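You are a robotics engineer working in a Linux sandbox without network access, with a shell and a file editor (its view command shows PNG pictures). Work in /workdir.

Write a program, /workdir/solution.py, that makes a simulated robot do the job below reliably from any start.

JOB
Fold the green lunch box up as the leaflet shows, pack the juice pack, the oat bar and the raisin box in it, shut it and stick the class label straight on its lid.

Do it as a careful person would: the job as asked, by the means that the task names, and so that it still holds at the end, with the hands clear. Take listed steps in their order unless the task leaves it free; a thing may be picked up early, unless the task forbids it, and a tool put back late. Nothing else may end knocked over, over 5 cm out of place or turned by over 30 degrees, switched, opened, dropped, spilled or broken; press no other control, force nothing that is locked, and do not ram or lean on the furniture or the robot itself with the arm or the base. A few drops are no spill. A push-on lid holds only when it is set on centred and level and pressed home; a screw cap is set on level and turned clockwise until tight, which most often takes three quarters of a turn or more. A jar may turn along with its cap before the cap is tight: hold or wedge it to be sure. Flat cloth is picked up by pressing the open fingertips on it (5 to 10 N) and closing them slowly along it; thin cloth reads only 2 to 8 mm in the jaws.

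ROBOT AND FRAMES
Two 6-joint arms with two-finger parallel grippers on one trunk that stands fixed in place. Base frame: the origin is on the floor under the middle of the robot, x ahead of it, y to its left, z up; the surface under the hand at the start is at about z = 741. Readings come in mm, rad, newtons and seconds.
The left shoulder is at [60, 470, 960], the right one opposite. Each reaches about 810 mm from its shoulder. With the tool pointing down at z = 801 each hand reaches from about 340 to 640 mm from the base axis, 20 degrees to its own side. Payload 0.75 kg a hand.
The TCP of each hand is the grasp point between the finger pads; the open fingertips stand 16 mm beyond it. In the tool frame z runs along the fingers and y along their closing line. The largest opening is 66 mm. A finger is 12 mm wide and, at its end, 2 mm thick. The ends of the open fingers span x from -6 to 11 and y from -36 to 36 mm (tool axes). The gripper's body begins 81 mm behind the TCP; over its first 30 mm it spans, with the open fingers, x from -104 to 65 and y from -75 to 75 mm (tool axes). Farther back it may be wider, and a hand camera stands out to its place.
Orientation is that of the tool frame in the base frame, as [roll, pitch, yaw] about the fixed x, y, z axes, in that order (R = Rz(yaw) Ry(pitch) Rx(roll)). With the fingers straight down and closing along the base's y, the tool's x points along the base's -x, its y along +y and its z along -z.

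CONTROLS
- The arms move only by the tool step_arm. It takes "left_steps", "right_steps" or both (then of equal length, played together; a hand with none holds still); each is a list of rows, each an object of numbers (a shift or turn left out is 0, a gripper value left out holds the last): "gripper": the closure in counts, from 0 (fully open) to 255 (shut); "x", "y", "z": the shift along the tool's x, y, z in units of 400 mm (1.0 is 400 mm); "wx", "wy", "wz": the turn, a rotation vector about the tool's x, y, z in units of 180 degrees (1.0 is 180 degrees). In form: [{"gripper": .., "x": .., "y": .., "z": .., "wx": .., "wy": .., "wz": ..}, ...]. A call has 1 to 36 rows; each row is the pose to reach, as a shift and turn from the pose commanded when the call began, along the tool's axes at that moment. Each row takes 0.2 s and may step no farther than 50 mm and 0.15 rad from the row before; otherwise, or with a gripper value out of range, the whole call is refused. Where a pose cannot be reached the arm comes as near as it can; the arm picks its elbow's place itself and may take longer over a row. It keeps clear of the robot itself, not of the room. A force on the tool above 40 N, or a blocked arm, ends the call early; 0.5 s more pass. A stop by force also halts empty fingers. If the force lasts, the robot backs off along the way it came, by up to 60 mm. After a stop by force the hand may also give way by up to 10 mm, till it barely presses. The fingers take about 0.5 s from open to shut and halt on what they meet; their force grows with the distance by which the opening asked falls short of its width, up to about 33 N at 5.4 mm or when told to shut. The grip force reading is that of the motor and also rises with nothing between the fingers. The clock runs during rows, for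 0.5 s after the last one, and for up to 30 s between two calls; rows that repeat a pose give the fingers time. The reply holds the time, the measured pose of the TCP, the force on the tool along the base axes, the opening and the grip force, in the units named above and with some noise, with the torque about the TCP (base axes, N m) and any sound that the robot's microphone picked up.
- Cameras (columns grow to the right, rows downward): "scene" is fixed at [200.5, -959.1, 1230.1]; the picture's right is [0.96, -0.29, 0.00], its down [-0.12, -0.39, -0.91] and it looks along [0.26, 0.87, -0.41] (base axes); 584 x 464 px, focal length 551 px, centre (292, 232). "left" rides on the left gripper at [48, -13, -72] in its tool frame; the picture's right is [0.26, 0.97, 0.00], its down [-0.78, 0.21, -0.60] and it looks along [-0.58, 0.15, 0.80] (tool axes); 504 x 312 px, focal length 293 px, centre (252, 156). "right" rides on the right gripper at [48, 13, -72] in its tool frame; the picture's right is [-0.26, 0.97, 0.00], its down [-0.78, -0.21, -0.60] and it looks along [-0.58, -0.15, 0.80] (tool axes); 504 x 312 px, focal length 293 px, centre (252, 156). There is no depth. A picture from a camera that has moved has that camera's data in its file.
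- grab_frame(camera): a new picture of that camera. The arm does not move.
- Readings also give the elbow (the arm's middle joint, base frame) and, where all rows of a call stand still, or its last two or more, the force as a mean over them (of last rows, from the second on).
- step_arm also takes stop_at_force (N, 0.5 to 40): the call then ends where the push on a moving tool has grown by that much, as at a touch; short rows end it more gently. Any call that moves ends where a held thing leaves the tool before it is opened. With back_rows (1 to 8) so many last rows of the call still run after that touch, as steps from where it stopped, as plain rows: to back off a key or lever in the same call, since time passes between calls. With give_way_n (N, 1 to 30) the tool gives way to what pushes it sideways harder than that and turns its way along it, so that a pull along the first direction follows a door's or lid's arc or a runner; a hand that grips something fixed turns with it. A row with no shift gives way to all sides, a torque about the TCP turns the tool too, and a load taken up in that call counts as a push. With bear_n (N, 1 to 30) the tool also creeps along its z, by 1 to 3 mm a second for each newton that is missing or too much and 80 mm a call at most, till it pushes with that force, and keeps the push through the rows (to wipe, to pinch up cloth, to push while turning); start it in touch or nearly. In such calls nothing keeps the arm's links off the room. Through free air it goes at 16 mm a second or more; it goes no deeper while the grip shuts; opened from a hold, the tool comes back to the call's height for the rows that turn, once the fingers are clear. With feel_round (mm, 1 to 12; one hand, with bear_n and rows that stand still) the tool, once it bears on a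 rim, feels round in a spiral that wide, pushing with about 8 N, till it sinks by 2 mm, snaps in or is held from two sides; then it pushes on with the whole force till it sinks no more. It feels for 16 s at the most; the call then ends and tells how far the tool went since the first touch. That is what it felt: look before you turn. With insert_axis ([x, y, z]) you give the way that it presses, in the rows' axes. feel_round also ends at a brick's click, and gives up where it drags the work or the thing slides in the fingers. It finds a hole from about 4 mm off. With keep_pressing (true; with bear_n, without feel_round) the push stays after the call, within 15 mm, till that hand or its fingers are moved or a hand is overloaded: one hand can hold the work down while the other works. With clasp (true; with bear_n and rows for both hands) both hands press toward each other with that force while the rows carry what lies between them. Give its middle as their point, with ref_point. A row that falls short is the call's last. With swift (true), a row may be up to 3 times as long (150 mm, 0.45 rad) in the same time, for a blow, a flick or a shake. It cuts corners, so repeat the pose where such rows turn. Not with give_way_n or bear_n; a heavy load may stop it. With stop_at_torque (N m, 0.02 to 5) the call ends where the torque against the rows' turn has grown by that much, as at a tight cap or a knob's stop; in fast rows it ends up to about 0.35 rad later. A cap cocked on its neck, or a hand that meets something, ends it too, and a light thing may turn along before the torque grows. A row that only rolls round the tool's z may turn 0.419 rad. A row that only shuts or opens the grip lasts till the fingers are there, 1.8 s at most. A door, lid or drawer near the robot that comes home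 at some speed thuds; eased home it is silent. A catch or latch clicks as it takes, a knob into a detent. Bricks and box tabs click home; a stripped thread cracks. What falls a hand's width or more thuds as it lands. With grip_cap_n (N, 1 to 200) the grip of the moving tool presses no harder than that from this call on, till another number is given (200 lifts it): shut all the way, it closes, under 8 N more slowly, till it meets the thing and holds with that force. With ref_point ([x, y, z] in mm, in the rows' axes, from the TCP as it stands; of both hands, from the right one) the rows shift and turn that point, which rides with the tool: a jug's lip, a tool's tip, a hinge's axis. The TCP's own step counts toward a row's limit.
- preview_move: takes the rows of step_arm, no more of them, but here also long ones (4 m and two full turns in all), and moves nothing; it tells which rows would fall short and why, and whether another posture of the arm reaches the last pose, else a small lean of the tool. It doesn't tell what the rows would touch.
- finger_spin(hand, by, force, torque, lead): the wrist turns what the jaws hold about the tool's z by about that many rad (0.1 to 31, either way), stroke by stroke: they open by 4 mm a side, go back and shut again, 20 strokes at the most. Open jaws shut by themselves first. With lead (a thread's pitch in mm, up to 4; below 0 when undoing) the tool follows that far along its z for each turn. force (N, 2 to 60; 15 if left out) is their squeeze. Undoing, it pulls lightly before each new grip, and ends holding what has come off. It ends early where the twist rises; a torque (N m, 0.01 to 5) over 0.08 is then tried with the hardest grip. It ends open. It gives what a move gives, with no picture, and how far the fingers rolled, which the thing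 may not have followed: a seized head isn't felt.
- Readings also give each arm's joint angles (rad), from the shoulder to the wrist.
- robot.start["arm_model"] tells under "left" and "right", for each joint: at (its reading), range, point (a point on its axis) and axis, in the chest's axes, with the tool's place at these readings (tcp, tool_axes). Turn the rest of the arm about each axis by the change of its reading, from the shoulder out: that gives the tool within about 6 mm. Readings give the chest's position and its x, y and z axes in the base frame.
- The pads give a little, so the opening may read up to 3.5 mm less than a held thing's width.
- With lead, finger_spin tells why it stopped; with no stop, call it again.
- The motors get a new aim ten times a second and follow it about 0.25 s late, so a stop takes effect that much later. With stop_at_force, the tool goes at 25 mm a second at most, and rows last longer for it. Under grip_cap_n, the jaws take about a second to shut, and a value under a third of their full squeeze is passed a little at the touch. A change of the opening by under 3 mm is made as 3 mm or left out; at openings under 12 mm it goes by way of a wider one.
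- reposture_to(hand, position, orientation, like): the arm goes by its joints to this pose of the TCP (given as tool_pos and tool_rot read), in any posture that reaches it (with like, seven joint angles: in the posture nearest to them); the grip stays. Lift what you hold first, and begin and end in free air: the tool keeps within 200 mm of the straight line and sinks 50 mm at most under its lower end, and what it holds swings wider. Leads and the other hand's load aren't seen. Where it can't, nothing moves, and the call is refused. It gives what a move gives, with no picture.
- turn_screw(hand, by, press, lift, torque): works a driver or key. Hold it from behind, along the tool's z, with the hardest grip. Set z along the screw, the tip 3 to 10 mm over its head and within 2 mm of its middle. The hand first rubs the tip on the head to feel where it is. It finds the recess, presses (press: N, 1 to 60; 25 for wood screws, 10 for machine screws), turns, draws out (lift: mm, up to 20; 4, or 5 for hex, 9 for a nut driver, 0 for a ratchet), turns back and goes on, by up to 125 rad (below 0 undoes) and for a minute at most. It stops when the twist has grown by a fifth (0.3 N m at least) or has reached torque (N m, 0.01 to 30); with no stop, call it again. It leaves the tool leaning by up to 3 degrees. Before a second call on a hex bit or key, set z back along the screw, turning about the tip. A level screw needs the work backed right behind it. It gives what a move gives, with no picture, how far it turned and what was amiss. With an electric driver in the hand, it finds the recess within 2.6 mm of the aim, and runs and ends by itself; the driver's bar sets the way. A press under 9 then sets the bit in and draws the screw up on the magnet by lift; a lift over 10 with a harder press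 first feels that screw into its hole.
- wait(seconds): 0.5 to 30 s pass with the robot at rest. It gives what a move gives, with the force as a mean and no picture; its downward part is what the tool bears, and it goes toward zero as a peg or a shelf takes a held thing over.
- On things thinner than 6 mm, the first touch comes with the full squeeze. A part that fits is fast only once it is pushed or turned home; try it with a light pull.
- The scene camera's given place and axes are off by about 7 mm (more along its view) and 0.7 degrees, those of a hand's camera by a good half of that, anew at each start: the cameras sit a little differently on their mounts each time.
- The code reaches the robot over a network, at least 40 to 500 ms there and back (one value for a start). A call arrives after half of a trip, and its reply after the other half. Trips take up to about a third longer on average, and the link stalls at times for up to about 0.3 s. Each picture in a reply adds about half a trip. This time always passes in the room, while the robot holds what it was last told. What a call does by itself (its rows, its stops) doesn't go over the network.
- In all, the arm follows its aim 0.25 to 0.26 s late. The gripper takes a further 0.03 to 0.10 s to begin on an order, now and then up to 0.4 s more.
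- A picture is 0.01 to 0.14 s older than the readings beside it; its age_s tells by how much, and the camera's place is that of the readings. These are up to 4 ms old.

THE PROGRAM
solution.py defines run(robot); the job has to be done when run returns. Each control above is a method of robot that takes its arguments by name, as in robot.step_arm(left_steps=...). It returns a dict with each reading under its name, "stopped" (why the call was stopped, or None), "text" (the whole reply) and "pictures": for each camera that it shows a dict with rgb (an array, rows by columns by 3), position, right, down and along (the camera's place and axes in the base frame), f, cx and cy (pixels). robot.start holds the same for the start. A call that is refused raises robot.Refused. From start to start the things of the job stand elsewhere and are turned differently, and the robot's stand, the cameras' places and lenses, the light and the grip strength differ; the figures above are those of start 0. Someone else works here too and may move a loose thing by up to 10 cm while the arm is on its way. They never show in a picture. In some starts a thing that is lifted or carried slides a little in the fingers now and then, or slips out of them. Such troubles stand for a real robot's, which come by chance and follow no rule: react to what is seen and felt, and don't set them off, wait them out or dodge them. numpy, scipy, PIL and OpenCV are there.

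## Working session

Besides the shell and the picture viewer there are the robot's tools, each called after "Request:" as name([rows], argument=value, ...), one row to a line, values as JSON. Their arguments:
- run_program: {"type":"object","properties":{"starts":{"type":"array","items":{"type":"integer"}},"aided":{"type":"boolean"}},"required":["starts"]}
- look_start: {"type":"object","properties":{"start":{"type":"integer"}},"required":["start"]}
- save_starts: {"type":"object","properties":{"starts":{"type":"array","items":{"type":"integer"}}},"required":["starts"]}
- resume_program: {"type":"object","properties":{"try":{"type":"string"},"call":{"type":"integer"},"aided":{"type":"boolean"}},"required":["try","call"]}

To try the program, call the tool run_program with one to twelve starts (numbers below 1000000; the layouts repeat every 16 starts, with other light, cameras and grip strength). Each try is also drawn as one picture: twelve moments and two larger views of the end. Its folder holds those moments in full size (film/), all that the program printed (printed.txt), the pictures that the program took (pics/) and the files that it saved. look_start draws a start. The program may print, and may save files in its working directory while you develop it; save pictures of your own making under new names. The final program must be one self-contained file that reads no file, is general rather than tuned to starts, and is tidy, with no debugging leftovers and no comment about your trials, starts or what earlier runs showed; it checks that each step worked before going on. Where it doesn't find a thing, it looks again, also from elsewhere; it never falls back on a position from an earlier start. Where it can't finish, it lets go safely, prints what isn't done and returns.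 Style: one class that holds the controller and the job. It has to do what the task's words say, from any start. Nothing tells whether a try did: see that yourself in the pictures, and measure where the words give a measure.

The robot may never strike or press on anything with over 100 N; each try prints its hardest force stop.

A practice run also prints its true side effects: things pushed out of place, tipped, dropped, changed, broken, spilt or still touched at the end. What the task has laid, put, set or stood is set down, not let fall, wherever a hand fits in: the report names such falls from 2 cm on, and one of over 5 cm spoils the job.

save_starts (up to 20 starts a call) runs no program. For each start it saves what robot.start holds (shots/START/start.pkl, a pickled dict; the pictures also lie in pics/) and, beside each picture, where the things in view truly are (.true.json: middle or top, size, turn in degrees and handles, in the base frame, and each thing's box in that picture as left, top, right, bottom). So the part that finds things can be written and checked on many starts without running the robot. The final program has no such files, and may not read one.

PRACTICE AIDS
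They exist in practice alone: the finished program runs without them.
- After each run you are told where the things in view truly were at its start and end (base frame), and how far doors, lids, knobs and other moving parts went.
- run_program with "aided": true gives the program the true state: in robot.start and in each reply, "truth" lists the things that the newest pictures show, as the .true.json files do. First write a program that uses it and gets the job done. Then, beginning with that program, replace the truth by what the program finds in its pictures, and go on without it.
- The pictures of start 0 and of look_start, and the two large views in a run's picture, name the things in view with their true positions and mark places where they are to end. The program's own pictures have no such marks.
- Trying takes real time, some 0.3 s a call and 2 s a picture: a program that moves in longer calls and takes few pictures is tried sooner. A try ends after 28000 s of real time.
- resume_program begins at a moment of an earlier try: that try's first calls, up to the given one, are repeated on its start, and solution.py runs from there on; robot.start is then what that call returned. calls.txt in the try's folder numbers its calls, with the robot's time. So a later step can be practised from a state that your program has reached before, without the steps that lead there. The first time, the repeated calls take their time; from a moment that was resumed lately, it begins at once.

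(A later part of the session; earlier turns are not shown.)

```bash
cd /workdir/dev; cat src/20_world.py src/30_sight.py
```

```text
    # ---- The shapes of the robot, the box and the other things ----

    def build_robot(self):
        finger = np.vstack([corners((-2.4, 7.4), (0, 2), (16,)), corners((-26, 38), (5, 27), (-42, -70))])
        self.fingers = {side: solid(finger * vec(1, side, 1)) for side in (-1, 1)}
        self.gripper = [solid(corners((-22, 28), (-75, 75), (-100, -68))),
                        solid(corners((-40, 30), (-32, 32), (-200, -95))),
                        solid(np.array([(x, y, z) for y in (-24, 24) for x, z in
                                        ((-40, -136), (-40, -118), (-63, -96), (-105, -113), (-94, -138))], float))]
        self.lens = {hand: solid(corners((33, 65), (y - 14, y + 14), (-92, -64))) for hand, y in zip(HANDS, (-13, 13))}
        self.upper_arm = solid(corners((-65, 35), (-40, 40), (140, UPPER_ARM + 25)), 25)
        self.forearm = solid(corners((-28, 28), (-36, 36), (-FOREARM, 22)), 25)
        self.plate = solid(corners((-100, 180), (-592, 592), (775, 836)), 18)
        self.pedestal = solid(corners((-75, 75), (-75, 75), (-125, 20)), 25)

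    def build_blank(self):
        self.panels = {}
        for name, (parent, out, distance, half) in MIDDLE_PANELS.items():
            self.add_panel(name, parent, out, distance, half + [(-x, y) for x, y in half[::-1] if x])
        for side, sign in SIDES.items():
            for name, (parent, out, distance, outline) in SIDE_PANELS.items():
                parent = parent if parent in MIDDLE_PANELS else f'{side} {parent}'
                self.add_panel(f'{side} {name}', parent, sign * out, distance, [(sign * x, y) for x, y in outline[::sign]])
        for child in list(self.panels.values())[1:]:
            for panel, other in itertools.permutations((child, self.panels[child.parent])):
                joined = [cv2.pointPolygonTest(other.outline, tuple(point[:2]), False) >= 0 for point in panel.rim + 2.5 * panel.outward]
                panel.creases[joined] = child.index

    def add_panel(self, name, parent, out, distance, outline):
        flat = np.c_[outline, np.zeros(len(outline))]
        rim, outward = [], []
        for a, b in zip(flat, np.roll(flat, -1, axis=0)):
            for share in spread(0, 1, 5 / norm(b - a))[1:-1]:
                rim.append(a + share * (b - a))
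                outward.append(np.cross(unit(b - a), Z))
        index = CREASES.start + len(self.panels) - 1
        self.panels[name] = SimpleNamespace(
            parent=parent, index=index, chain=self.panels[parent].chain + [index] if parent else [],
            out=out, axis=np.cross(out, Z), pivot=out * distance + CARD / 2 * Z, length=(flat @ out).max() - distance,
            outline=np.float32(outline), rim=np.array(rim), outward=np.array(outward), creases=np.zeros(len(rim), int),
            body=solid(np.vstack([flat, flat + CARD * Z]), 10))

    def angle(self, name):
        return self.state[self.panels[name].index]

    def bent(self, angles, state=None):
        """The estimate, or a guess, with some creases at other angles."""
        state = (self.state if state is None else state).copy()
        for name, angle in angles.items():
            state[self.panels[name].index] = angle
        return state

    def panel_poses(self, state=None):
        """For each panel, the pose that takes it from the flat blank to where it is."""
        state = self.state if state is None else state
        poses = {}
        for name, panel in self.panels.items():
            if panel.parent:
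                poses[name] = poses[panel.parent] @ turn(panel.axis, state[panel.index], panel.pivot)
            else:
                poses[name] = self.footing(state) @ turn(-X, state[TIPPED], self.panels['back'].pivot)
        return poses

    def footing(self, state=None):
        """The box frame as it is with the floor on the table."""
        state = self.state if state is None else state
        return shift(state[:3]) @ turn(Z, state[YAW])

    def box_bodies(self, state=None, without=()):
        return [(self.panels[name].body, pose) for name, pose in self.panel_poses(state).items() if name not in without]

    def hand_bodies(self, hand, tool):
        return [(body, tool) for body in [self.lens[hand]] + self.gripper]

    def finger_bodies(self, tool, opening):
        return [(body, tool @ shift(side * opening / 2 * Y)) for side, body in self.fingers.items()]

    def arm_bodies(self, hand, q, opening=None):
        """The lens, the gripper and the arm, and with an opening the fingers and their load too."""
        _, upper, _, rolled, _, tool = self.links(hand, q)
        bodies = self.hand_bodies(hand, tool) + [(self.forearm, rolled), (self.upper_arm, upper)]
        if opening is not None:
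            bodies += self.finger_bodies(tool, opening)
            if self.load and hand == self.hand:
                bodies.append((self.load.body, tool @ self.load.pose))
        return bodies

    def room_bodies(self, without=()):
        """The robot's stand and all things but the box."""
        return [(self.plate, np.eye(4))] + [(thing.body, thing.pose) for name, thing in self.things.items() if name not in without]

    @staticmethod
    def cloud(bodies):
        return np.vstack([np.zeros((0, 3))] + [apply(pose, body.cloud) for body, pose in bodies])

    @staticmethod
    def gap(bodies, points, enough=30.0):
        """The least distance, up to enough, from the points to the bodies; below zero inside them."""
        for body, pose in bodies:
            local = (points - pose[:3, 3]) @ pose[:3, :3]
            near = local[((local > body.corners.min(0) - abs(enough)) & (local < body.corners.max(0) + abs(enough))).all(1)]
            if len(near):
                enough = min(enough, (near @ body.planes[:, :3].T + body.planes[:, 3]).max(1).min())
        return enough

    @staticmethod
    def hidden(eye, points, bodies, margin=0.0):
        """Which of the points lie behind one of the bodies, grown by a margin."""
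        result = np.zeros(len(points), bool)
        for body, pose in bodies:
            normals = body.planes[:, :3] @ pose[:3, :3].T
            height = (normals @ (eye - pose[:3, 3]) + body.planes[:, 3] - margin)[:, None]
            rate = normals @ (points - eye).T
            crossing = -height / np.where(rate == 0, 1e-9, rate)
            enter = np.where(rate < 0, crossing, 0).max(0, initial=0)
            result |= enter < np.where(rate >= 0, crossing, 1).min(0, initial=1)
        return result

    # ---- Seeing: one Kalman estimate of the box, the joint offsets and the cameras' mounts ----

    def snap(self, camera):
        return self.prepare(camera, self.robot.grab_frame(camera=camera)['pictures'][camera])

    def prepare(self, camera, picture):
        """A picture with its colours balanced, and what is needed to draw the scene into it."""
        rgb = cv2.GaussianBlur(np.float32(picture['rgb']), (0, 0), 0.7)
        grey = rgb[(rgb.min(2) > 50) & (rgb.max(2) < 245) & (rgb[..., 1] < 1.12 * rgb[..., 0]) & (rgb.min(2) > 0.6 * rgb.max(2))]
        if len(grey) > 10000:
            self.casts[camera].append(np.median(grey / grey[:, 1:2], axis=0))
        rgb /= np.median(self.casts[camera] or [np.ones(3)], axis=0)
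        red, green, blue = np.moveaxis(rgb, 2, 0)
        excess = np.minimum(green - red, 3 * (green - blue))
        card = np.clip((excess / (green + 8) - 0.06) / 0.28, 0, 1)
        mount = frame(np.array(picture['position'], float), np.array(picture['along']), np.array(picture['down']))
        joints = {hand: self.read_joints(hand) for hand in HANDS}
        if camera in HANDS:
            mount = inv(self.forward(camera, joints[camera])) @ mount
        return SimpleNamespace(
            camera=camera, rgb=rgb, excess=excess, card=card, mount=mount, joints=joints, jitter=np.zeros(6),
            vote=(2 * card - 1) * np.clip((rgb.max(2) - 30) / 25, 0, 1), focal=picture['f'],
            centre=vec(picture['cx'], picture['cy']) - 0.5, widths={hand: self.reply[hand + '_gripper_width'] for hand in HANDS})

    def eye(self, view, state=None):
        """The camera's true pose and focal length."""
        errors = (self.state if state is None else state)[BLOCK[view.camera]:][:13]
        mount = errors[6:12] + view.jitter
        pose = view.mount @ shift(mount[3:]) @ turn(mount[:3])
        if view.camera in HANDS:
            pose = self.forward(view.camera, view.joints[view.camera] + np.radians(errors[:6])) @ pose
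        return pose, view.focal * (1 + errors[12] / 100)

    def project(self, view, points, state=None):
        pose, focal = self.eye(view, state)
        local = (points - pose[:3, 3]) @ pose[:3, :3]
        return view.centre + focal * local[..., :2] / np.maximum(local[..., 2:], 1.0)

    def on_level(self, view, pixels, height):
        """The points at this height that the pixels show."""
        pose, focal = self.eye(view)
        rays = np.insert((pixels - view.centre) / focal, 2, 1, axis=-1) @ pose[:3, :3].T
        return pose[:3, 3] + rays * (height - pose[2, 3]) / np.minimum(rays[..., 2:], -1e-3)

    @staticmethod
    def sample(image, pixels):
        pixels = np.float32(pixels)
        return cv2.remap(image, pixels[..., 0], pixels[..., 1], cv2.INTER_LINEAR)

    @staticmethod
    def in_picture(view, pixels, border=4):
        return ((pixels > border) & (pixels < np.array(view.card.shape[::-1]) - 1 - border)).all(-1)

    def screened(self, view, points, state=None, without=()):
        """Which points the robot or the other things may hide in this view."""
        state = self.state if state is None else state
        eye = self.eye(view, state)[0][:3, 3]
        result = self.hidden(eye, points, self.room_bodies(without), 4)
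        for hand in HANDS:
            q = view.joints[hand] + np.radians(state[BLOCK[hand]:][:6])
            bodies = self.arm_bodies(hand, q, view.widths[hand])
            if hand == view.camera:
                result |= self.hidden(eye, points, bodies[6:], 2.5)
            else:
                result |= self.hidden(eye, points, bodies + [(self.pedestal, shift(SHOULDER[hand]))], 8)
        return result

    def edges(self, view, state, names):
        """Points on those rims of the panels' green faces that stand out, with their pixels and normals in the picture.

        A fold stands out only in the box's outline; a cut rim does so too where its brown core shows.
        """
        eye = self.eye(view, state)[0][:3, 3]
        poses = self.panel_poses(state)
        parts = []
        for name in names:
            panel, pose = self.panels[name], poses[name]
            inside = apply(inv(pose), eye)[2] > CARD / 2
            folded = (np.abs(state[panel.creases]) > 45) & np.where(panel.creases == panel.index, not inside, name != 'floor')
            used = (panel.creases == 0) | folded
            cut, outward = panel.creases[used] == 0, panel.outward[used] @ pose[:3, :3].T
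            moved_by = np.zeros((used.sum(), STATES))
            moved_by[:, list(range(CREASES.start)) + panel.chain] = 1
            near, far = (apply(pose, panel.rim[used] + np.outer(cut & face, CARD * Z)) for face in (inside, not inside))
            parts.append((near, far, cut, outward, np.cross(outward, pose[:3, 2]), moved_by))
        points, far, cut, outward, along, moved_by = (np.concatenate(part) for part in zip(*parts))
        pixels, behind, inner, ahead = self.project(view, np.array([points, far, points - 25 * outward, points + along]), state)
        normals = unit(ahead - pixels)[:, ::-1] * (1, -1)
        depth = ((pixels - inner) * normals).sum(1)
        normals *= np.sign(depth)[:, None]
        distinct = self.sample(self.silhouette(view, state), (pixels + np.where(cut, 3.5, 2)[:, None] * normals)[None])[0] == 0
        distinct |= ((behind - pixels) * normals).sum(1) > 1.2
        kept = np.flatnonzero(distinct & self.in_picture(view, pixels) & (np.abs(depth) > 3) & (norm(points - eye, axis=1) > 45))
        both = np.vstack([points[kept], points[kept] - outward[kept] * 75 * cut[kept, None] / np.abs(depth[kept, None])])
        covered = self.hidden(eye, both + 0.5 * unit(eye - both), self.box_bodies(state)).reshape(2, -1).any(0)
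        kept = kept[~covered & ~self.screened(view, points[kept], state)]
        weights = np.minimum(1, norm(ahead - pixels, axis=1))
        return points[kept], pixels[kept], normals[kept], weights[kept], moved_by[kept]

    def silhouette(self, view, state):
        mask = np.zeros(view.card.shape, np.uint8)
        for body, pose in self.box_bodies(state):
            pixels = np.clip(self.project(view, apply(pose, body.corners), state), -4000, 4000)
            cv2.fillConvexPoly(mask, cv2.convexHull(np.int32(np.round(4 * pixels))), 1, shift=2)
        return mask

    def match(self, view, pixels, normals, scale):
        """How far along each normal the green ends, and how clearly."""
        steps = np.arange(-8, 9)
        lines = pixels[:, None] + scale * steps[:, None] * normals[:, None]
        card = self.sample(view.card, lines)
        drop = (card[:, :-3] + card[:, 1:-2] - card[:, 2:-1] - card[:, 3:]) / 2 * self.in_picture(view, lines[:, 3:], 0)
        places = steps[1:-2] + 0.5
        if scale > 1:
            drop *= self.sample(view.vote, lines)[:, 3:] < -0.5
        best = (drop / (1 + (places / 5) ** 2)).argmax(1)
        offsets = places[best]
        if scale == 1:
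            fall = np.maximum(-np.diff(self.sample(view.excess, lines)), 1e-3) ** 2
            fall *= np.abs(steps[1:] - 0.5 - offsets[:, None]) <= 2
            offsets = (fall * (steps[1:] - 0.5)).sum(1) / fall.sum(1)
        return scale * offsets, drop[np.arange(len(best)), best]

    def twists(self, view, state):
        """For each entry of the estimate and of the view's jitter, the motion (turn, shift) that it stands for."""
        twists = np.zeros((STATES + 6, 6))

        def about(axis, point):
            return np.radians(np.r_[axis, np.cross(point, axis)])

        twists[:3, 3:] = np.eye(3)
        twists[YAW] = about(Z, state[:3])
        for name, pose in self.panel_poses(state).items():
            panel, way = (self.panels['back'], -1) if name == 'floor' else (self.panels[name], 1)
            twists[self.panels[name].index] = about(way * pose[:3, :3] @ panel.axis, apply(pose, panel.pivot))
        first, pose = BLOCK[view.camera], self.eye(view, state)[0]
        if view.camera in HANDS:
            links = self.links(view.camera, view.joints[view.camera] + np.radians(state[first:first + 6]))
            twists[first:first + 6] = [about(link[:3, axis], link[:3, 3]) for link, axis in zip(links, JOINT_AXES)]
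        twists[first + 6:first + 9] = [about(axis, pose[:3, 3]) for axis in pose[:3, :3].T]
        twists[first + 9:first + 12, 3:] = pose[:3, :3].T
        twists[STATES:] = twists[first + 6:first + 12]
        return twists

    def residuals(self, view, state, names, scale):
        """The misfit of the box's edges in pixels, their weights, and how the estimate moves them."""
        points, pixels, normals, weights, moved_by = self.edges(view, state, names)
        if not len(points):
            return np.zeros(0), np.zeros(0), np.zeros((0, STATES + 6))
        offsets, clearness = self.match(view, pixels, normals, scale)
        weights = weights * (clearness > (0.5 if scale > 1 else 0.2))
        if scale > 1:
            weights *= self.sample(self.silhouette(view, state), (pixels + (8 + scale) * normals)[None])[0] == 0
        pose, focal = self.eye(view, state)
        slant = ((pixels - view.centre) * normals).sum(1)
        pull = np.c_[focal * normals, -slant] @ pose[:3, :3].T / ((points - pose[:3, 3]) @ pose[:3, 2])[:, None]
        moved_by[:, CREASES.stop:] = -1
        slopes = np.c_[np.cross(points, pull), pull] @ self.twists(view, state).T * np.c_[moved_by, -np.ones((len(points), 6))]
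        slopes[:, BLOCK[view.camera] + 12] = slant / 100
        return offsets, weights, slopes

    def fit(self, views, state, scales, names):
        """Refines a guess against the views, from coarse to fine, held by what was known before."""
        size = STATES + 6 * len(views)
        known = np.diag(np.r_[np.zeros(STATES), np.tile([0.08] * 3 + [0.4] * 3, len(views)) ** -2.0])
        known[:STATES, :STATES] = inv(self.covariance)
        before, guess = (np.r_[values, np.zeros(size - STATES)] for values in (self.state, state))
        for scale in scales:
            parts = []
            for i, view in enumerate(views):
                own = STATES + 6 * i + np.arange(6)
                view.jitter = guess[own]
                offsets, weights, slopes = self.residuals(view, guess[:STATES], names, scale)
                wide = np.zeros((len(offsets), size))
                wide[:, np.r_[:STATES, own]] = slopes
                parts.append((offsets, weights, wide))
            offsets, weights, slopes = (np.concatenate(part) for part in zip(*parts))
            step = np.zeros(size)
            for tolerance in (4, 2, 1, 1):
                trust = weights / (1 + ((offsets - slopes @ step) / (tolerance * scale)) ** 2) ** 2 / (1.5 * scale) ** 2
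                information = known + slopes.T * trust @ slopes
                step = np.linalg.solve(information, slopes.T @ (trust * offsets) + known @ (before - guess))
            guess = guess + step
        return guess[:STATES], inv(information)[:STATES, :STATES]

    def agreement(self, view, state, names, tolerance=2.5):
        """The length of rim that should show, and how much of it does. In deep shade it need not show."""
        _, pixels, normals, weights, _ = self.edges(view, state, names)
        if not len(pixels):
            return np.zeros(2)
        offsets, clearness = self.match(view, pixels, normals, 1)
        found = np.clip(clearness / 0.25, 0, 1) * np.exp(-0.5 * (offsets / tolerance) ** 2)
        lit = self.sample(view.rgb, (pixels - 3 * normals)[None])[0].max(1) > 35
        return vec(weights @ np.maximum(lit, found), weights @ found)

    def likeness(self, views, state):
        """How well a guess explains the views, by area and by edges."""
        return sum((view.vote * self.silhouette(view, state)).sum() + self.agreement(view, state, self.panels) @ (-25, 60)
                   for view in views)

    def search(self, views, state, reach, yaws):
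        """The place on the table, within reach of the guess, where the box covers most green."""
        state = state.copy()
        points = apply(inv(self.footing(state)), self.cloud(self.box_bodies(state)))
        points = points[self.random.choice(len(points), 300, replace=False)]
        for span, turns in ((reach, yaws), (reach / 8, np.arange(-8, 9, 2))):
            places = state[:3] + corners(*[np.linspace(-span, span, 25)] * 2, (0,))
            turns = state[YAW] + turns
            scores = np.array([sum(self.sample(view.vote, self.project(view, places[:, None] + apply(turn(Z, yaw), points))).sum(1)
                                   for view in views) for yaw in turns])
            i, j = np.unravel_index(scores.argmax(), scores.shape)
            state[:3], state[YAW] = places[j], turns[i]
        return state

    def loosen(self, slide=6.0, bend=2.0):
        """Allows for what a touch may have done to the box."""
        doubt = np.zeros(STATES)
        doubt[[BOX_X, BOX_Y, YAW]] = slide, slide, slide / 2
        doubt[TIPPED:CREASES.stop] = np.where(np.abs(self.state[TIPPED:CREASES.stop]) > 4, bend, bend / 2)
        doubt[[self.panels[name].index for name in self.locked_creases()]] = 0
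        self.covariance += np.diag(doubt ** 2)

    def observe(self, views, doubts=None, scales=(5, 2.5, 1, 1)):
        """Updates the estimate from the views. The doubts give, for some creases, the largest angle that they may have."""
        doubts = doubts or {}
        self.doubt(doubts)
        for lost in (False, True):
            state = self.state
            if lost:
                self.loosen(slide=40)
                state = self.search(views, state, 130, np.arange(-40, 41, 8))
            state, covariance = self.refine(views, state, doubts, scales)
            for _ in range(2 * self.explains(views, state, 0.3)):
                name, better = self.stray_crease(views, state)
                if not name:
                    break
                self.doubt([name])
                state, covariance = self.fit(views, better, scales, self.panels)
            if self.explains(views, state, 0.4) and not self.explains(views, state, 0.87):
                self.loosen(5, 0)
                nudged = [state + np.pad(polar(7, state[YAW] + way), (0, STATES - 2)) for way in range(0, 360, 90)]
                fits = [(state, covariance)] + [self.refine(views, guess, doubts, (1, 1, 1)) for guess in nudged]
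                state, covariance = max(fits, key=lambda fit: self.likeness(views, fit[0]) + 150 * (fit is fits[0]))
            if self.explains(views, state, 0.6):
                self.state, self.covariance = state, covariance
                return True
        return False

    def doubt(self, names):
        for name in names:
            self.covariance[self.panels[name].index, self.panels[name].index] += 20 ** 2

    def explains(self, views, state, share, crease=None):
        """Whether that share of the rims shows where a guess has them: all rims, or those that a crease moves."""
        expected, found = sum(self.agreement(view, state, self.carried_by(crease) if crease else self.panels) for view in views)
        self.quality = (expected, found)
        return found > max(share * expected, 6 if crease else 15)

    def scan(self, views, state, name, most):
        """The guess with one crease at the angle that explains the views best."""
        least = -18 * (self.angle(self.panels[name].parent) > 45)
        angle = max(spread(least, most, 3), key=lambda angle: self.likeness(views, self.bent({name: angle}, state)) - 3 * abs(angle - self.angle(name)))
        return self.bent({name: angle}, state)

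    def stray_crease(self, views, state):
        """A crease that stands clearly elsewhere than a guess has it, or None, and the guess put right."""
        options = [(self.likeness(views, state) + 500, None, state)]
        for name in list(self.panels)[1:]:
            expected, found = sum(self.agreement(view, state, self.carried_by(name)) for view in views)
            if found < 0.5 * expected - 3 and name not in self.locked_creases():
                better = self.scan(views, state, name, 105)
                if np.abs(better - state).max() > 8:
                    options.append((self.likeness(views, better), name, better))
        return max(options, key=lambda option: option[0])[1:]

    def refine(self, views, state, doubts, scales):
        """Fits a guess to the views: first the panels that are not in doubt, then the creases that are, then all."""
        if doubts:
            state = self.fit(views, state, scales[:-1], set(self.panels).difference(*map(self.carried_by, doubts)))[0]
        for name in list(doubts) * min(len(doubts), 2):
            state = self.scan(views, state, name, doubts[name])
        return self.fit(views, state, scales, self.panels)
```

```bash
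cd /workdir/dev; cat src/40_plan.py
```

```text
    # ---- Planning ----

    def obstacles(self, hand, without=(), other_posture=None):
        """Points on everything but the box and this arm."""
        other = HANDS[hand == 'left']
        other_arm = self.arm_bodies(other, self.posture(other) if other_posture is None else other_posture, OPEN)
        return self.cloud(self.room_bodies(without) + other_arm + [(self.pedestal, shift(SHOULDER[hand]))])

    def clearance(self, hand, q, opening, points):
        """How far the arm, with what it carries, keeps from the points, the table and itself."""
        bodies = self.arm_bodies(hand, q, opening)
        lowest = min(apply(pose, body.corners)[:, 2].min() for body, pose in bodies)
        return min(lowest - self.state[TABLE], self.gap(bodies, points), self.gap(bodies[4:6], self.cloud(bodies[3:4])) + 5)

    def joint_rows(self, hand, start, goal):
        """Postures from start to goal, near enough to each other to be rows."""
        poses = [self.forward(hand, q) for q in np.linspace(start, goal, 9)]
        need = max(max(norm(b[:3, 3] - a[:3, 3]) / 34, norm(turn_between(a, b)) / 6.2) for a, b in zip(poses, poses[1:]))
        return np.linspace(start, goal, int(max(8 * need, np.abs(goal - start).max() / 0.25)) + 2)[1:]

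    def route(self, hand, goal, opening):
        """A clear way to a posture, through raised postures if need be."""
        start = self.aim[hand] + self.offsets(hand)
        points = np.vstack([self.obstacles(hand), self.cloud(self.box_bodies())])
        ends = [self.clearance(hand, q, opening, points) - 2 for q in (start, goal)]
        for attempt in range(60):
            vias = [q - min(0.15 * attempt, 0.6) * vec(0, 1, 0, 0, 0, 0) + (attempt > 4) * self.random.normal(0, 0.2, 6)
                    for q in (start, goal)]
            if attempt > 4:
                vias = [q + (via - q) * self.random.uniform(0.3, 1.3) for q, via in zip((start, goal), vias)]
            stops = [start] + [np.clip(via, JOINT_LOW, JOINT_HIGH) for via in vias if attempt] + [goal]
            qs = np.vstack([self.joint_rows(hand, a, b) for a, b in zip(stops, stops[1:])])
            if all(self.clearance(hand, qs[i], opening, points) > min(18, ends[0] + 3 * i, ends[1] + 3 * max(len(qs) - 2 - i, 0))
                   for i in self.random.permutation(len(qs))):
                return qs
        raise Setback('there is no clear way for the arm')

    def travel(self, hand, goal, opening=OPEN):
        """Takes a hand to a true posture and makes it the working hand."""
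        if hand != self.hand:
            self.park(self.hand)
        opening = self.opening[hand] if self.load else opening
        qs = self.route(hand, goal, opening) - self.offsets(hand)
        self.hand = hand
        self.drive(hand, qs, [opening] * len(qs))
        if hand in self.adrift or np.abs(self.read_joints(hand) - qs[-1]).max() > 0.2:
            self.reposture(hand, qs[-1])

    def park(self, hand):
        if np.abs(self.posture(hand) - PARKED).max() > 0.15:
            self.hand = hand
            self.travel(hand, PARKED, OPEN)

    def venture(self, points):
        """How far the points lie beyond the space between the robot and the things, which is known to have no walls."""
        known = np.vstack([*SHOULDER.values(), self.cloud(self.box_bodies()), *(thing.pose[:3, 3] for thing in self.things.values())])
        bounds = ConvexHull(known[:, :2]).equations
        return (points[:, :2] @ bounds[:, :2].T + bounds[:, 2]).max(1)

    def look(self, target, toward=Z, distance=210.0, insist=4.0, hand=None, roll=None):
        """A hand camera's picture of the target, from as near to the given side as is handy."""
        hand = hand or self.hand
        sides = [unit(toward)] + [vec(cos(a) * cos(e), sin(a) * cos(e), sin(e)) for e in (78, 60, 42) for a in range(0, 360, 30)]
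        cameras = np.array([frame(target + distance * side, -side, vec(1, 0.1, 0.01)) @ turn(Z, spin)
                            for side in sides for spin in range(0, 360, 30)])
        cameras = cameras[self.venture((cameras @ inv(MOUNT[hand]))[:, :3, 3]) < 130]
        qs = self.inverse(hand, cameras @ inv(MOUNT[hand]), 1)
        cost = norm(qs - self.posture(hand), axis=1) + insist * norm(cameras[:, :3, 2] + unit(toward), axis=1)
        if roll is not None:
            cost += 2 * np.abs(qs[:, 5] - roll)
        points = np.vstack([self.obstacles(hand), self.cloud(self.box_bodies())])
        for i in np.argsort(cost):
            if self.joint_room(qs[i:i + 1]) > 0 and qs[i, 2] > 0.65 and self.clearance(hand, qs[i], OPEN, points) > 22:
                self.travel(hand, qs[i], OPEN)
                return self.snap(hand)
        raise Setback('there is no place to look from')

    @staticmethod
    def at_tip(pose, opening, finger=0):
        """The waypoint that puts the tip of a finger (-1 or 1), or the point between the tips, at a pose."""
        return pose @ shift(-TIP - finger * opening / 2 * Y), opening

    def stroke_is_clear(self, hand, qs, openings, things, panels):
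        """The whole hand keeps off the things; all but the fingers keeps off the table and these panels."""
        return all(self.gap(self.arm_bodies(hand, qs[i], openings[i]), things) > 7 and self.clearance(hand, qs[i], None, panels) > 0.5
                   for i in self.random.permutation(len(qs)))

    def review(self, doubts=None, slide=6.0):
        """Looks what a stroke has done to the box, from more sides if the first look shows too little."""
        self.loosen(slide, 3.0)
        views = [self.snap(self.hand)]
        for attempt, side in enumerate((None, 60, -60, 20, -100, 100)):
            if attempt == 3:
                self.park(self.hand)
                self.find_box([self.snap('scene')])
            if attempt:
                middle = self.cloud(self.box_bodies()).mean(0)
                views.append(self.look(middle, apply(turn(Z, self.state[YAW] + side), vec(0, -0.7, 1)), 300))
            some = [self.snap('scene')] + views[-2:]
            if (attempt > 1 or sum(self.agreement(view, self.state, self.panels)[0] for view in some) > 100) and self.observe(some, doubts):
                shares = {None: 0.6 if attempt else 0.8, **dict.fromkeys(doubts or (), 0.5)}
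                if attempt > 1 or all(self.explains(some, self.state, share, name) for name, share in shares.items()):
                    return
        raise Setback('the box cannot be made out')

    def course(self, legs):
        """The poses and openings of a whole stroke, in coarse steps."""
        waypoints = sum(legs.values(), [])
        return self.rows(waypoints[:1] + waypoints, swing=12)

    def placed(self, place):
        """The estimate with the box at another place (x, y, yaw)."""
        state = self.state.copy()
        state[PLACE] = place
        return state

    def choose(self, stroke, margin=0.0):
        """The stroke with a hand, a first posture and a variant that make it; None if there are none."""
        if self.overlap(self.footing()[None], stroke.support)[0] < -10 or self.gap(self.room_bodies(), apply(self.footing(), stroke.swept)) < 4:
            return None
        panels = self.cloud(self.box_bodies(without=stroke.moving))
        options = []
        for rank, variant in enumerate(stroke.variants):
            poses, openings = self.course(stroke.plan(**variant))
            for hand, bend in itertools.product(*self.ways_for(stroke)):
                qs = self.inverse(hand, poses, bend)
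                room = self.joint_room(qs)
                if room > margin and self.arm_is_free(stroke, variant, hand, np.eye(4)[None])[0]:
                    cost = 0.2 * rank / len(stroke.variants) - min(room, 0.25) + 0.01 * norm(qs[0] - self.posture(hand))
                    cost += 0.08 * self.ways_tried[stroke.name, hand, str(variant)]
                    options.append((cost, hand, qs, openings, variant))
        for _, hand, qs, openings, variant in sorted(options, key=lambda option: option[0]):
            if self.stroke_is_clear(hand, qs, openings, self.obstacles(hand, stroke.touching, PARKED), panels):
                return (stroke, hand, qs[0], variant) if not stroke.after or self.choose(stroke.after) else None
        return None

    def perform(self, *strokes, may_shift=True):
        """Makes one of the strokes, once the hand has seen from close by, or from elsewhere, that its subject is still there."""
        confirmed = False
        for _ in range(5):
            stroke, hand, q, variant = self.get_ready(strokes, may_shift)
            if stroke.after:
                self.perform(stroke.after, may_shift=False)
                return self.perform(stroke._replace(after=None), may_shift=False)
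            planned, opening = stroke.plan(**variant)['enter'][0]
            self.travel(hand, q, opening)
            ready = self.sees(stroke.subject) or confirmed
            if not ready:
                self.review() if stroke.subject == 'box' else self.seek(stroke.subject)
            legs = stroke.plan(**variant)
            confirmed = norm(legs['enter'][0][0][:3, 3] - planned[:3, 3]) < 15
            if ready and confirmed:
                self.tries[stroke.name] += 1
                self.ways_tried[stroke.name, hand, str(variant)] += 1
                return stroke.act(legs, **variant)
        raise Setback(f'nothing stays in sight to {strokes[0].name}')

    def overlap(self, poses, points):
        """For each pose of the points, how far they lie within the part of the table that is known."""
        moved = poses[:, :2] @ np.insert(points, 3, 1, axis=1).T
        return -(self.table[:, :2] @ moved + self.table[:, 2:]).max((1, 2))

    def room_map(self, cloud):
        """Gives a function that tells for many moves of some points roughly how far they keep from a cloud of others."""
        corner, free = vec(-400, -800, self.state[TABLE] - 4), np.ones((180, 250, 40), bool)

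        def cells(moves, points):
            moved = np.float32(moves[:, :3] / 8) @ np.float32(np.insert(points, 3, 1, axis=1).T)
            return tuple(np.clip(np.int32(moved[:, i] - corner[i] / 8), 0, size - 1) for i, size in enumerate(free.shape))

        free[cells(np.eye(4)[None], cloud)] = False
        distance = 8 * distance_transform_edt(free)
        return lambda moves, points: in_batches(lambda some: distance[cells(some, points)].min(1), moves)

    def scope(self, stroke, moves, distance, only=None):
        """For each way to make a stroke (or only one leg): its joint room and first posture after each move of the box."""
        panels = self.cloud(self.box_bodies(without=stroke.moving))
        supported = (self.overlap(moves @ self.footing(), stroke.support) > 0) & (distance(moves @ self.footing(), stroke.swept) > 14)
        hands, bends = self.ways_for(stroke)
        for variant, hand in itertools.product(stroke.variants, hands):
            poses, openings = self.course({name: leg for name, leg in stroke.plan(**variant).items() if only in (None, name)})
            bodies = [body for pose in poses for body in self.hand_bodies(hand, pose)]
            clear = min(self.gap(bodies, panels, 2), self.cloud(bodies)[:, 2].min() - self.state[TABLE]) > 1
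            bodies += [body for waypoint in zip(poses, openings) for body in self.finger_bodies(*waypoint)]
            swept = thinned(self.cloud(bodies), 22)
            least = distance(np.eye(4)[None], swept)[0]
            if least > 19 or not self.choose(stroke._replace(variants=[variant], hands=[hand])):
                least = 19
            for bend in bends:
                first = self.inverse(hand, moves @ poses[0], bend)
                room = self.joint_room(first[:, None]) * supported * clear
                for some in poses[::5] + [np.array(poses)]:
                    room[room > 0] = in_batches(lambda moved: self.joint_room(self.inverse(hand, moved @ some, bend)), moves[room > 0, None])
                room[room > 0] *= distance(moves[room > 0], swept) >= max(least, 1)
                room[room > 0] *= self.arm_is_free(stroke, variant, hand, moves[room > 0])
                yield room, first

    def make_way(self, strokes, reach, margin):
        """Slides the box toward the nearest place within reach where one of the strokes can be made, as far as one grip goes."""
        room = self.cloud(self.room_bodies() + [(self.pedestal, shift(place)) for place in SHOULDER.values()])
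        state, distance = self.state, self.room_map(room[cKDTree(self.cloud(self.box_bodies())).query(room)[0] > 20])
        span, turns = (40, 1) if 'lid' in self.done else (reach // 20, 36)
        cells = corners(range(2 * span + 1), range(2 * span + 1), range(turns))
        places = state[PLACE] + (cells - (span, span, 0)) * (20, 20, 10)
        moves = standing(places, state[TABLE]) @ inv(self.footing())
        leeway = np.minimum(distance(moves, thinned(self.cloud(self.box_bodies()), 18)),
                            self.overlap(moves @ self.footing(), self.panels['floor'].body.corners) + 30)
        here = (cells == (span, span, 0)).all(1)
        free = leeway >= min(leeway[here][0], margin)
        cells, places, moves, here, cramp = cells[free], places[free], moves[free], here[free], np.maximum(40 - leeway[free], 0)
        graph, layers = self.slide_graph(cells, moves, cramp, distance)
        count, (cost, previous) = len(cells), dijkstra(graph, True, here.argmax(), True)
        rooms = np.array([self.room_for(stroke, moves, distance) for stroke in strokes])
        stretch = np.min([norm(places[:, :2] - shoulder[:2], axis=1) for shoulder in SHOULDER.values()], 0).clip(440)
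        cost = np.where((rooms.max(0) > 0.05) & ~here, cost[:count] + 5 * cramp + 3 * stretch - 1500 * rooms.sum(0), np.inf)
        for _ in range(25):
            path = [cost.argmin()]
            if np.isinf(cost[path[0]]):
                break
            self.state = self.placed(places[path[0]])
            possible = any(self.choose(stroke, 0.04) for stroke in strokes)
            self.state = state
            cost[np.abs(cells - cells[path[0]]).max(1) <= 1] = np.inf
            while previous[path[0]] >= 0:
                path.insert(0, previous[path[0]])
            held = np.array(list(itertools.takewhile(lambda node: node >= count, path[1:])))
            slide = layers[held[0] // count](places[held % count])
            if possible and self.choose(slide):
                self.perform(slide, may_shift=False)
                return True
        return False

    def expect(self, angles, spread=40, slide=12):
        """Looks how near some creases have come to the angles that a stroke should have left them at."""
        self.state = self.bent(angles)
        self.review({name: angle + spread for name, angle in angles.items()}, slide)

    def slide_graph(self, cells, moves, cramp, distance):
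        """The efforts of sliding the box between cells: one layer of nodes for the box let go, and one for each grip on it."""
        pairs = cKDTree(cells, boxsize=(99, 99, 36)).query_pairs(1.5, output_type='ndarray')
        a, b = np.vstack([pairs, pairs[:, ::-1]]).T
        effort = norm(wrap(cells[a] - cells[b], 36), axis=1) * (10 + cramp[a] + cramp[b])
        count = len(cells)

        def links(starts, ends, efforts):
            return sparse.csr_matrix((np.float32(efforts), (starts, ends)), (count, 999 * count))

        layers, parts = [None], [links([], [], [])]
        for way in (self.sliding, self.towing, self.hauling, self.dragging):
            stroke = way(self.state[PLACE][None])
            for (start, _), (room, posture) in zip(self.scope(stroke, moves, distance), self.scope(stroke, moves, distance, 'leave')):
                taken, held, base = np.flatnonzero(start > 0.03), np.flatnonzero(room > 0.03), len(layers) * count
                follows = (np.minimum(room[a], room[b]) > 0.03) & ((cells[a, 2] == cells[b, 2]) | (way != self.dragging))
                follows[follows] = np.abs(posture[a[follows]] - posture[b[follows]]).max(1) < 0.5
                if len(taken):
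                    parts[0] += links(taken, taken + base, 400 - 200 * start[taken])
                    parts.append(links(a[follows], b[follows] + base, effort[follows]) + links(held, held, np.ones(len(held))))
                    layers.append(way)
        graph = sparse.vstack(parts)
        graph.resize(len(layers) * count, len(layers) * count)
        return graph, layers

    def get_ready(self, strokes, may_shift=True):
        """Chooses the first of the strokes that is within reach, sliding the box till there is one."""
        for _ in range(8):
            choice = next(filter(None, map(self.choose, strokes)), None)
            if choice:
                return choice
            if not may_shift:
                break
            if not (self.make_way(strokes, 280, 15) or 'room' in self.done and self.make_way(strokes, 480, 10)):
                if 'room' in self.done:
                    raise NoRoom(f'there is no room to {strokes[0].name}')
                self.make_room()
                return self.get_ready(strokes)
        raise Setback(f'the hand cannot get there to {strokes[0].name}')

    def arm_is_free(self, stroke, variant, hand, moves):
        """For each move of the box: whether the arm keeps off it while the stroke tips it over."""
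        free = np.ones(len(moves), bool)
        for tilt in stroke.tilts:
            held = inv(self.footing() @ stroke.tilts[-1]) @ stroke.plan(**variant)['lead'][-1][0]
            boxes = moves @ self.footing() @ tilt
            waist, rise = np.degrees(self.inverse(hand, boxes @ held, 1)[:, :2] + (0, ELBOW_OFFSET)).T
            upper_arm = UPPER_ARM * np.c_[polar(sin(rise), waist).T, cos(rise)]
            shoulder, elbow = (np.einsum('nji,nj->ni', boxes[:, :3, :3], SHOULDER[hand] + way - boxes[:, :3, 3]) for way in (0, upper_arm))
            line = np.vstack([np.linspace(elbow, end, 9) for end in (shoulder, apply(held, -HAND * Z))])
            card = cKDTree(apply(inv(self.footing()), self.cloud(self.box_bodies())))
            free &= np.isinf(card.query(line, distance_upper_bound=52)[0]).all(0)
        return free

    def ways_for(self, stroke):
        """The hands and wrist bends that may make a stroke. The wrist must not flip over with food in the fingers."""
        hands = [hand for hand in stroke.hands if hand in self.workers or len(stroke.hands) == 1]
        return hands, (1,) if set(stroke.touching) & set(FOOD) else (1, -1)

    def track(self, angles, slide):
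        """Looks how far the box has slid, along its own axes, while the hand brought some creases to about these angles."""
        before, self.state = self.state, self.bent(angles)
        self.loosen(slide)
        self.doubt(angles)
        self.observe([self.snap('scene'), self.snap(self.hand)], scales=(8, 5, 2.5, 1))
        return apply(inv(self.footing(before)), self.state[:3])
```

```bash
cd /workdir/dev; cat src/50_survey.py
```

```text
    # ---- Finding the things ----

    def wake(self):
        """Raises both hands; this also tells exactly what pose they are commanded to."""
        for hand in HANDS:
            self.reposture(hand, self.read_joints(hand) - vec(0, 0.15, 0, 0, 0, 0))

    def calibrate(self, hand):
        """Looks at the blank from many postures, which shows the arm's joint offsets."""
        home, seen = bearing(SHOULDER[hand] - self.state[:3]), 0
        for spot, side, rise, distance, roll in (((0, 50), 0, 65, 330, 0), ((-120, 0), 70, 45, 200, -1.2), ((-90, 140), 160, 65, 180, -2.6),
                                                 ((110, 110), 0, 80, 170, -2.6), ((130, -50), -90, 45, 180, 0), ((-110, -80), -70, 45, 170, 1.4),
                                                 ((120, 60), 90, 70, 170, 2.6), ((-120, 70), 0, 50, 170, 1.2)):
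            toward = vec(cos(home + side) * cos(rise), sin(home + side) * cos(rise), sin(rise))
            with contextlib.suppress(Setback):
                view = self.look(apply(self.footing(), vec(*spot, 0)), toward, distance, hand=hand, roll=roll)
                seen += self.observe([view], scales=(8, 5, 2.5, 1, 1)) or not seen and self.find_box([view, self.snap('scene')])
        if seen < 4:
            raise Setback('the blank cannot be made out')

    def coverage(self, view, sums, points, poses):
        """For each pose of the points, the votes within their outline; sums holds the votes added up along each row."""
        pixels = np.float32(self.project(view, points @ poses[:, :3, :3].transpose(0, 2, 1) + poses[:, None, :3, 3]) + (0.5, 1))
        top, bottom = np.clip([pixels[..., 1].min(1), pixels[..., 1].max(1)], 0, len(sums) - 1)
        rows = np.linspace(top, bottom, 129)[1::2]
        (x0, y0), (x1, y1) = (pixels[:, ends].T[:, :, None] for ends in np.triu_indices(len(points), 1))
        share = (rows - y0) / np.where(y0 == y1, 1e-6, y1 - y0)
        columns, crossed = np.clip(x0 + share * (x1 - x0), 0, sums.shape[1] - 1), np.abs(share - 0.5) <= 0.5
        right = columns.max(0, where=crossed, initial=0)
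        left = np.minimum(columns.min(0, where=crossed, initial=np.inf), right)
        return (self.sample(sums, np.dstack([right, rows])) - self.sample(sums, np.dstack([left, rows]))).mean(0) * (bottom - top)

    def locate(self, clues, guess, spans):
        """The level pose near a guess (x, y, yaw, z) that covers most votes, and their sum. A clue is (view, votes, points)."""
        clues = [(view, np.cumsum(np.pad(np.float32(votes), 1), axis=1), points) for view, votes, points in clues]
        best = np.array([guess], float)
        for count, narrowing in [(1200, 1)] + [(200, 0.25 * 0.7 ** i) for i in range(12)]:
            trials = best[self.random.integers(len(best), size=count)] + narrowing * self.random.uniform(-1, 1, (count, 4)) * spans
            poses = standing(trials, trials[:, 3])
            scores = sum(self.coverage(*clue, poses) for clue in clues)
            best = trials[np.argsort(-scores)[:20]]
        return poses[scores.argmax()], scores.max()

    def blobs(self, view, mask, height):
        """The patches of a mask that lie near the robot if they are at this height: place, area and pixels, the largest first."""
        _, marks, sizes, middles = cv2.connectedComponentsWithStats(np.uint8(mask))
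        found = []
        for i in 1 + np.flatnonzero(sizes[1:, 4] > 8):
            place, right, below = self.on_level(view, middles[i] + [(0, 0), (1, 0), (0, 1)], height)
            if min(norm(place - shoulder) for shoulder in SHOULDER.values()) < 900:
                found.append(SimpleNamespace(place=place, area=sizes[i, 4] * norm(np.cross(right - place, below - place)), mask=marks == i))
        return sorted(found, key=lambda blob: -blob.area)

    def in_sight(self, view, height, without=()):
        """The pixels in which nothing known hides this level."""
        rows, columns = view.card.shape
        pixels = np.dstack(np.meshgrid(np.arange(1.5, columns, 4), np.arange(1.5, rows, 4)))
        points = self.on_level(view, pixels, height).reshape(-1, 3)
        covered = self.screened(view, points, without=without) | self.hidden(self.eye(view)[0][:3, 3], points, self.box_bodies(), 3)
        return cv2.resize(np.uint8(covered.reshape(pixels.shape[:2])), (columns, rows), interpolation=cv2.INTER_NEAREST) == 0

    @staticmethod
    def standing_out(image, size):
        """Votes for what is brighter than its surroundings."""
        level = np.log(image + 10)
        return np.clip((level - cv2.GaussianBlur(level, (0, 0), size)) / 0.15, -1, 1)

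    def find_leaflet(self, view):
        """Seeks a large bright board with green pictures on it."""
        paper, seen = self.wiped(view.rgb.mean(2), 31), self.in_sight(view, self.state[TABLE], self.things)
        pictures = view.card * seen * (paper > np.percentile(paper, 70))
        if (pictures > 0.2).sum() < 100:
            return False
        level = np.median(paper[pictures > 0.2])
        votes = self.standing_out(paper, 6) + 3 * pictures + np.clip(4 * (paper / level - 0.8), -1, 0) - 0.05
        clues = [(view, np.where(seen, votes, np.where(view.vote > 0, -3, -0.2)), LEAFLET)]
        pose, _ = max((self.locate(clues, (*(self.state[:2] + polar(350, a)), a, self.state[TABLE]), (130, 130, 45, 0))
                       for a in range(-120, 121, 30)), key=lambda fit: fit[1])
        self.things['leaflet'] = SimpleNamespace(body=solid(np.vstack([LEAFLET - 8 * X, LEAFLET * (1.2, 1, 0)]) * (1, 1.02, 1), 14), pose=pose)
        return True

    @staticmethod
    def wiped(image, size):
        """The image with dark print up to this size wiped off it."""
        return cv2.morphologyEx(image, cv2.MORPH_CLOSE, cv2.getStructuringElement(cv2.MORPH_ELLIPSE, [int(size / 2) * 2 + 1] * 2))

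    @staticmethod
    def nearest_hand(place):
        return min(HANDS, key=lambda hand: norm(place - SHOULDER[hand]))

    def find(self, view, name, near, reach):
        return self.note(name, *self.glimpse(view, name, near, reach))

    def note(self, name, likeness, pose):
        """Notes where a thing is if the likeness is good enough. Less of it need show where it is known to be."""
        known = name in self.things and norm((self.things[name].pose - pose)[:2, 3]) < 8
        if likeness < (0.4 if known else 0.62) or name == 'feeder' and norm(pose[:2, 3] - self.state[:2]) < 80:
            return False
        if name in FOOD:
            self.things[name] = SimpleNamespace(body=block(FOOD[name]), pose=shift(-FOOD[name][2] / 2 * Z) @ pose)
        else:
            self.things[name] = SimpleNamespace(body=solid(np.vstack([FEEDER, LABEL])), pose=pose)
        return True

    def seek(self, name):
        """Looks for a thing with a hand camera: where it was, where a picture hints at it, and then farther and farther round."""
        places = [self.under(self.things[name].pose)] if name in self.things else []
        places.append(self.under(self.glimpse(self.snap('scene'), name, self.middle, 550)[1]))
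        round_about = [self.middle + (*polar(radius, a), 0) for radius, step in ((220, 60), (400, 24)) for a in range(0, 360, step)]
        places += sorted((place for place in round_about if self.gap(self.room_bodies(FOOD), place[None] + 70 * Z) > 20),
                         key=lambda place: norm(place - places[0]))
        tried = []
        while places and len(tried) < 30:
            place = places.pop(0)
            with contextlib.suppress(Setback):
                view = self.look(place + 40 * Z, Z, 290, hand=self.nearest_hand(place))
                tried.append(place)
                self.things.pop(name, None)
                if self.find(view, name, place, 70):
                    return
                hints = self.glimpse(view, name, place, 300), self.glimpse(self.snap('scene'), name, self.middle, 550)
                for likeness, pose in sorted(hints, key=lambda hint: hint[0]):
                    if likeness > 0.4 and norm(tried - self.under(pose), axis=1).min() > 50:
                        self.note(name, likeness, pose)
                        places.insert(0, self.under(pose))
        raise Setback(f'the {name} is not to be seen')

    def survey(self):
        """Finds all things, and takes the table to be the area that they span."""
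        self.wake()
        view = self.snap('scene')
        self.find_box([view])
        self.find_leaflet(view)
        for hand in HANDS:
            self.park(hand)
        view = self.snap('scene')
        self.find_box([view])
        self.find_leaflet(view)
        self.middle = self.state[:3].copy()
        self.seek('feeder')
        for name in FOOD:
            self.find(view, name, self.middle, 550)
        self.workers = [hand for hand in HANDS if norm(self.middle - SHOULDER[hand]) < 830]
        for hand in self.workers:
            self.calibrate(hand)
        self.find_leaflet(view)
        self.middle = self.state[:3].copy()
        for name in [*FOOD, 'feeder']:
            self.seek(name)
        self.widen_table(np.vstack([apply(pose, body.corners) for body, pose in self.room_bodies()[1:] + self.box_bodies()[:1]]))

    @staticmethod
    def painted(name, xs, ys, flank):
        """A thing's print on a grid, with the side that shows beside it as far as flank."""
        ground, top, *details = [(*patch, ORIGIN) for patch in PRINTS[name]]
        sides = [(*top[:3], 0.7 * vec(*top[3]), share * flank) for share in (1, 0.5)]
        image = np.zeros((len(ys), len(xs), 3)) + ground[3]
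        for half, low, high, colour, (x, y, _) in sides + [top] + details:
            inside = np.minimum.outer(np.minimum(ys - y - low, high - ys + y), half - np.abs(xs - x))
            image += np.clip(inside / max(xs[1] - xs[0], 3) + 0.5, 0, 1)[..., None] * (colour - image)
        return np.float32(image)

    def match_print(self, view, name, top, reach, step):
        """The best likeness of a thing's print within reach of a pose of its top, without turning it, and the pose there."""
        half, low, high, _ = PRINTS[name][0]
        xs, ys, margin = np.arange(-half, half, step), np.arange(low, high, step), int(reach / step)
        eye = apply(inv(top), self.eye(view)[0][:3, 3])
        cells = corners((0, 20), (0, 20), (0,))
        warp = cv2.getPerspectiveTransform(np.float32(self.project(view, apply(top, cells * step + (-half, low, 0)))),
                                           np.float32(cells[:, :2] + margin))
        images = (cv2.warpPerspective(view.rgb, warp, (len(xs) + 2 * margin, len(ys) + 2 * margin)),
                  self.painted(name, xs, ys, FOOD.get(name, ORIGIN)[2] * eye / eye[2]))
        images = [cv2.transform(image, np.eye(3) - (1 if name in FOOD else 0.85) / 3) for image in images]
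        strength = cv2.matchTemplate(*images, cv2.TM_CCOEFF) / cv2.matchTemplate(images[1], images[1], cv2.TM_CCOEFF)
        likeness = cv2.matchTemplate(*images, cv2.TM_CCOEFF_NORMED) * np.abs(strength) / np.hypot(strength, 0.1)
        _, best, _, place = cv2.minMaxLoc(likeness)
        return best, top @ shift(step * vec(place[0] - margin, place[1] - margin, 0))

    def glimpse(self, view, name, near, reach):
        """The likeness and the pose of the top of what looks most like a thing, standing on the level of near and within reach of it."""
        top = shift(near + HEIGHTS[name] * Z)
        for span, step, yaws in ((reach, 3, np.arange(0, 360, 12)), (12, 1, np.arange(-8, 9, 2)), (2, 0.5, np.arange(-1, 1.1, 0.5))):
            likeness, top = max((self.match_print(view, name, top @ turn(Z, yaw), span, step) for yaw in yaws), key=lambda fit: fit[0])
        return likeness, top

    def under(self, pose):
        """The place on the table under a pose."""
        return np.r_[pose[:2, 3], self.state[TABLE]]

    def find_box(self, views):
        """Tries the box at every turn on the largest green patch of the first view. Shut, it looks the same from both ends."""
        before = self.state, self.covariance.copy()
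        for blob in self.blobs(views[0], views[0].vote > 0, self.state[TABLE])[:1]:
            self.loosen(slide=60, bend=0)
            guesses = []
            for yaw in range(0, 360, 40):
                self.state = self.search(views, self.placed((*blob.place[:2], yaw)), 200, np.arange(-15, 16, 10))
                guesses.append(self.fit(views, self.state, (8, 5, 2.5), self.panels)[0])
            self.state = self.placed(max(guesses, key=lambda guess: self.likeness(views, guess))[PLACE])
            if 'lid' in self.done:
                self.state[YAW] = before[0][YAW] + wrap(self.state[YAW] - before[0][YAW], 180)
        if self.observe(views):
            return True
        if self.table is not None:
            self.state, self.covariance = before
        return False
```

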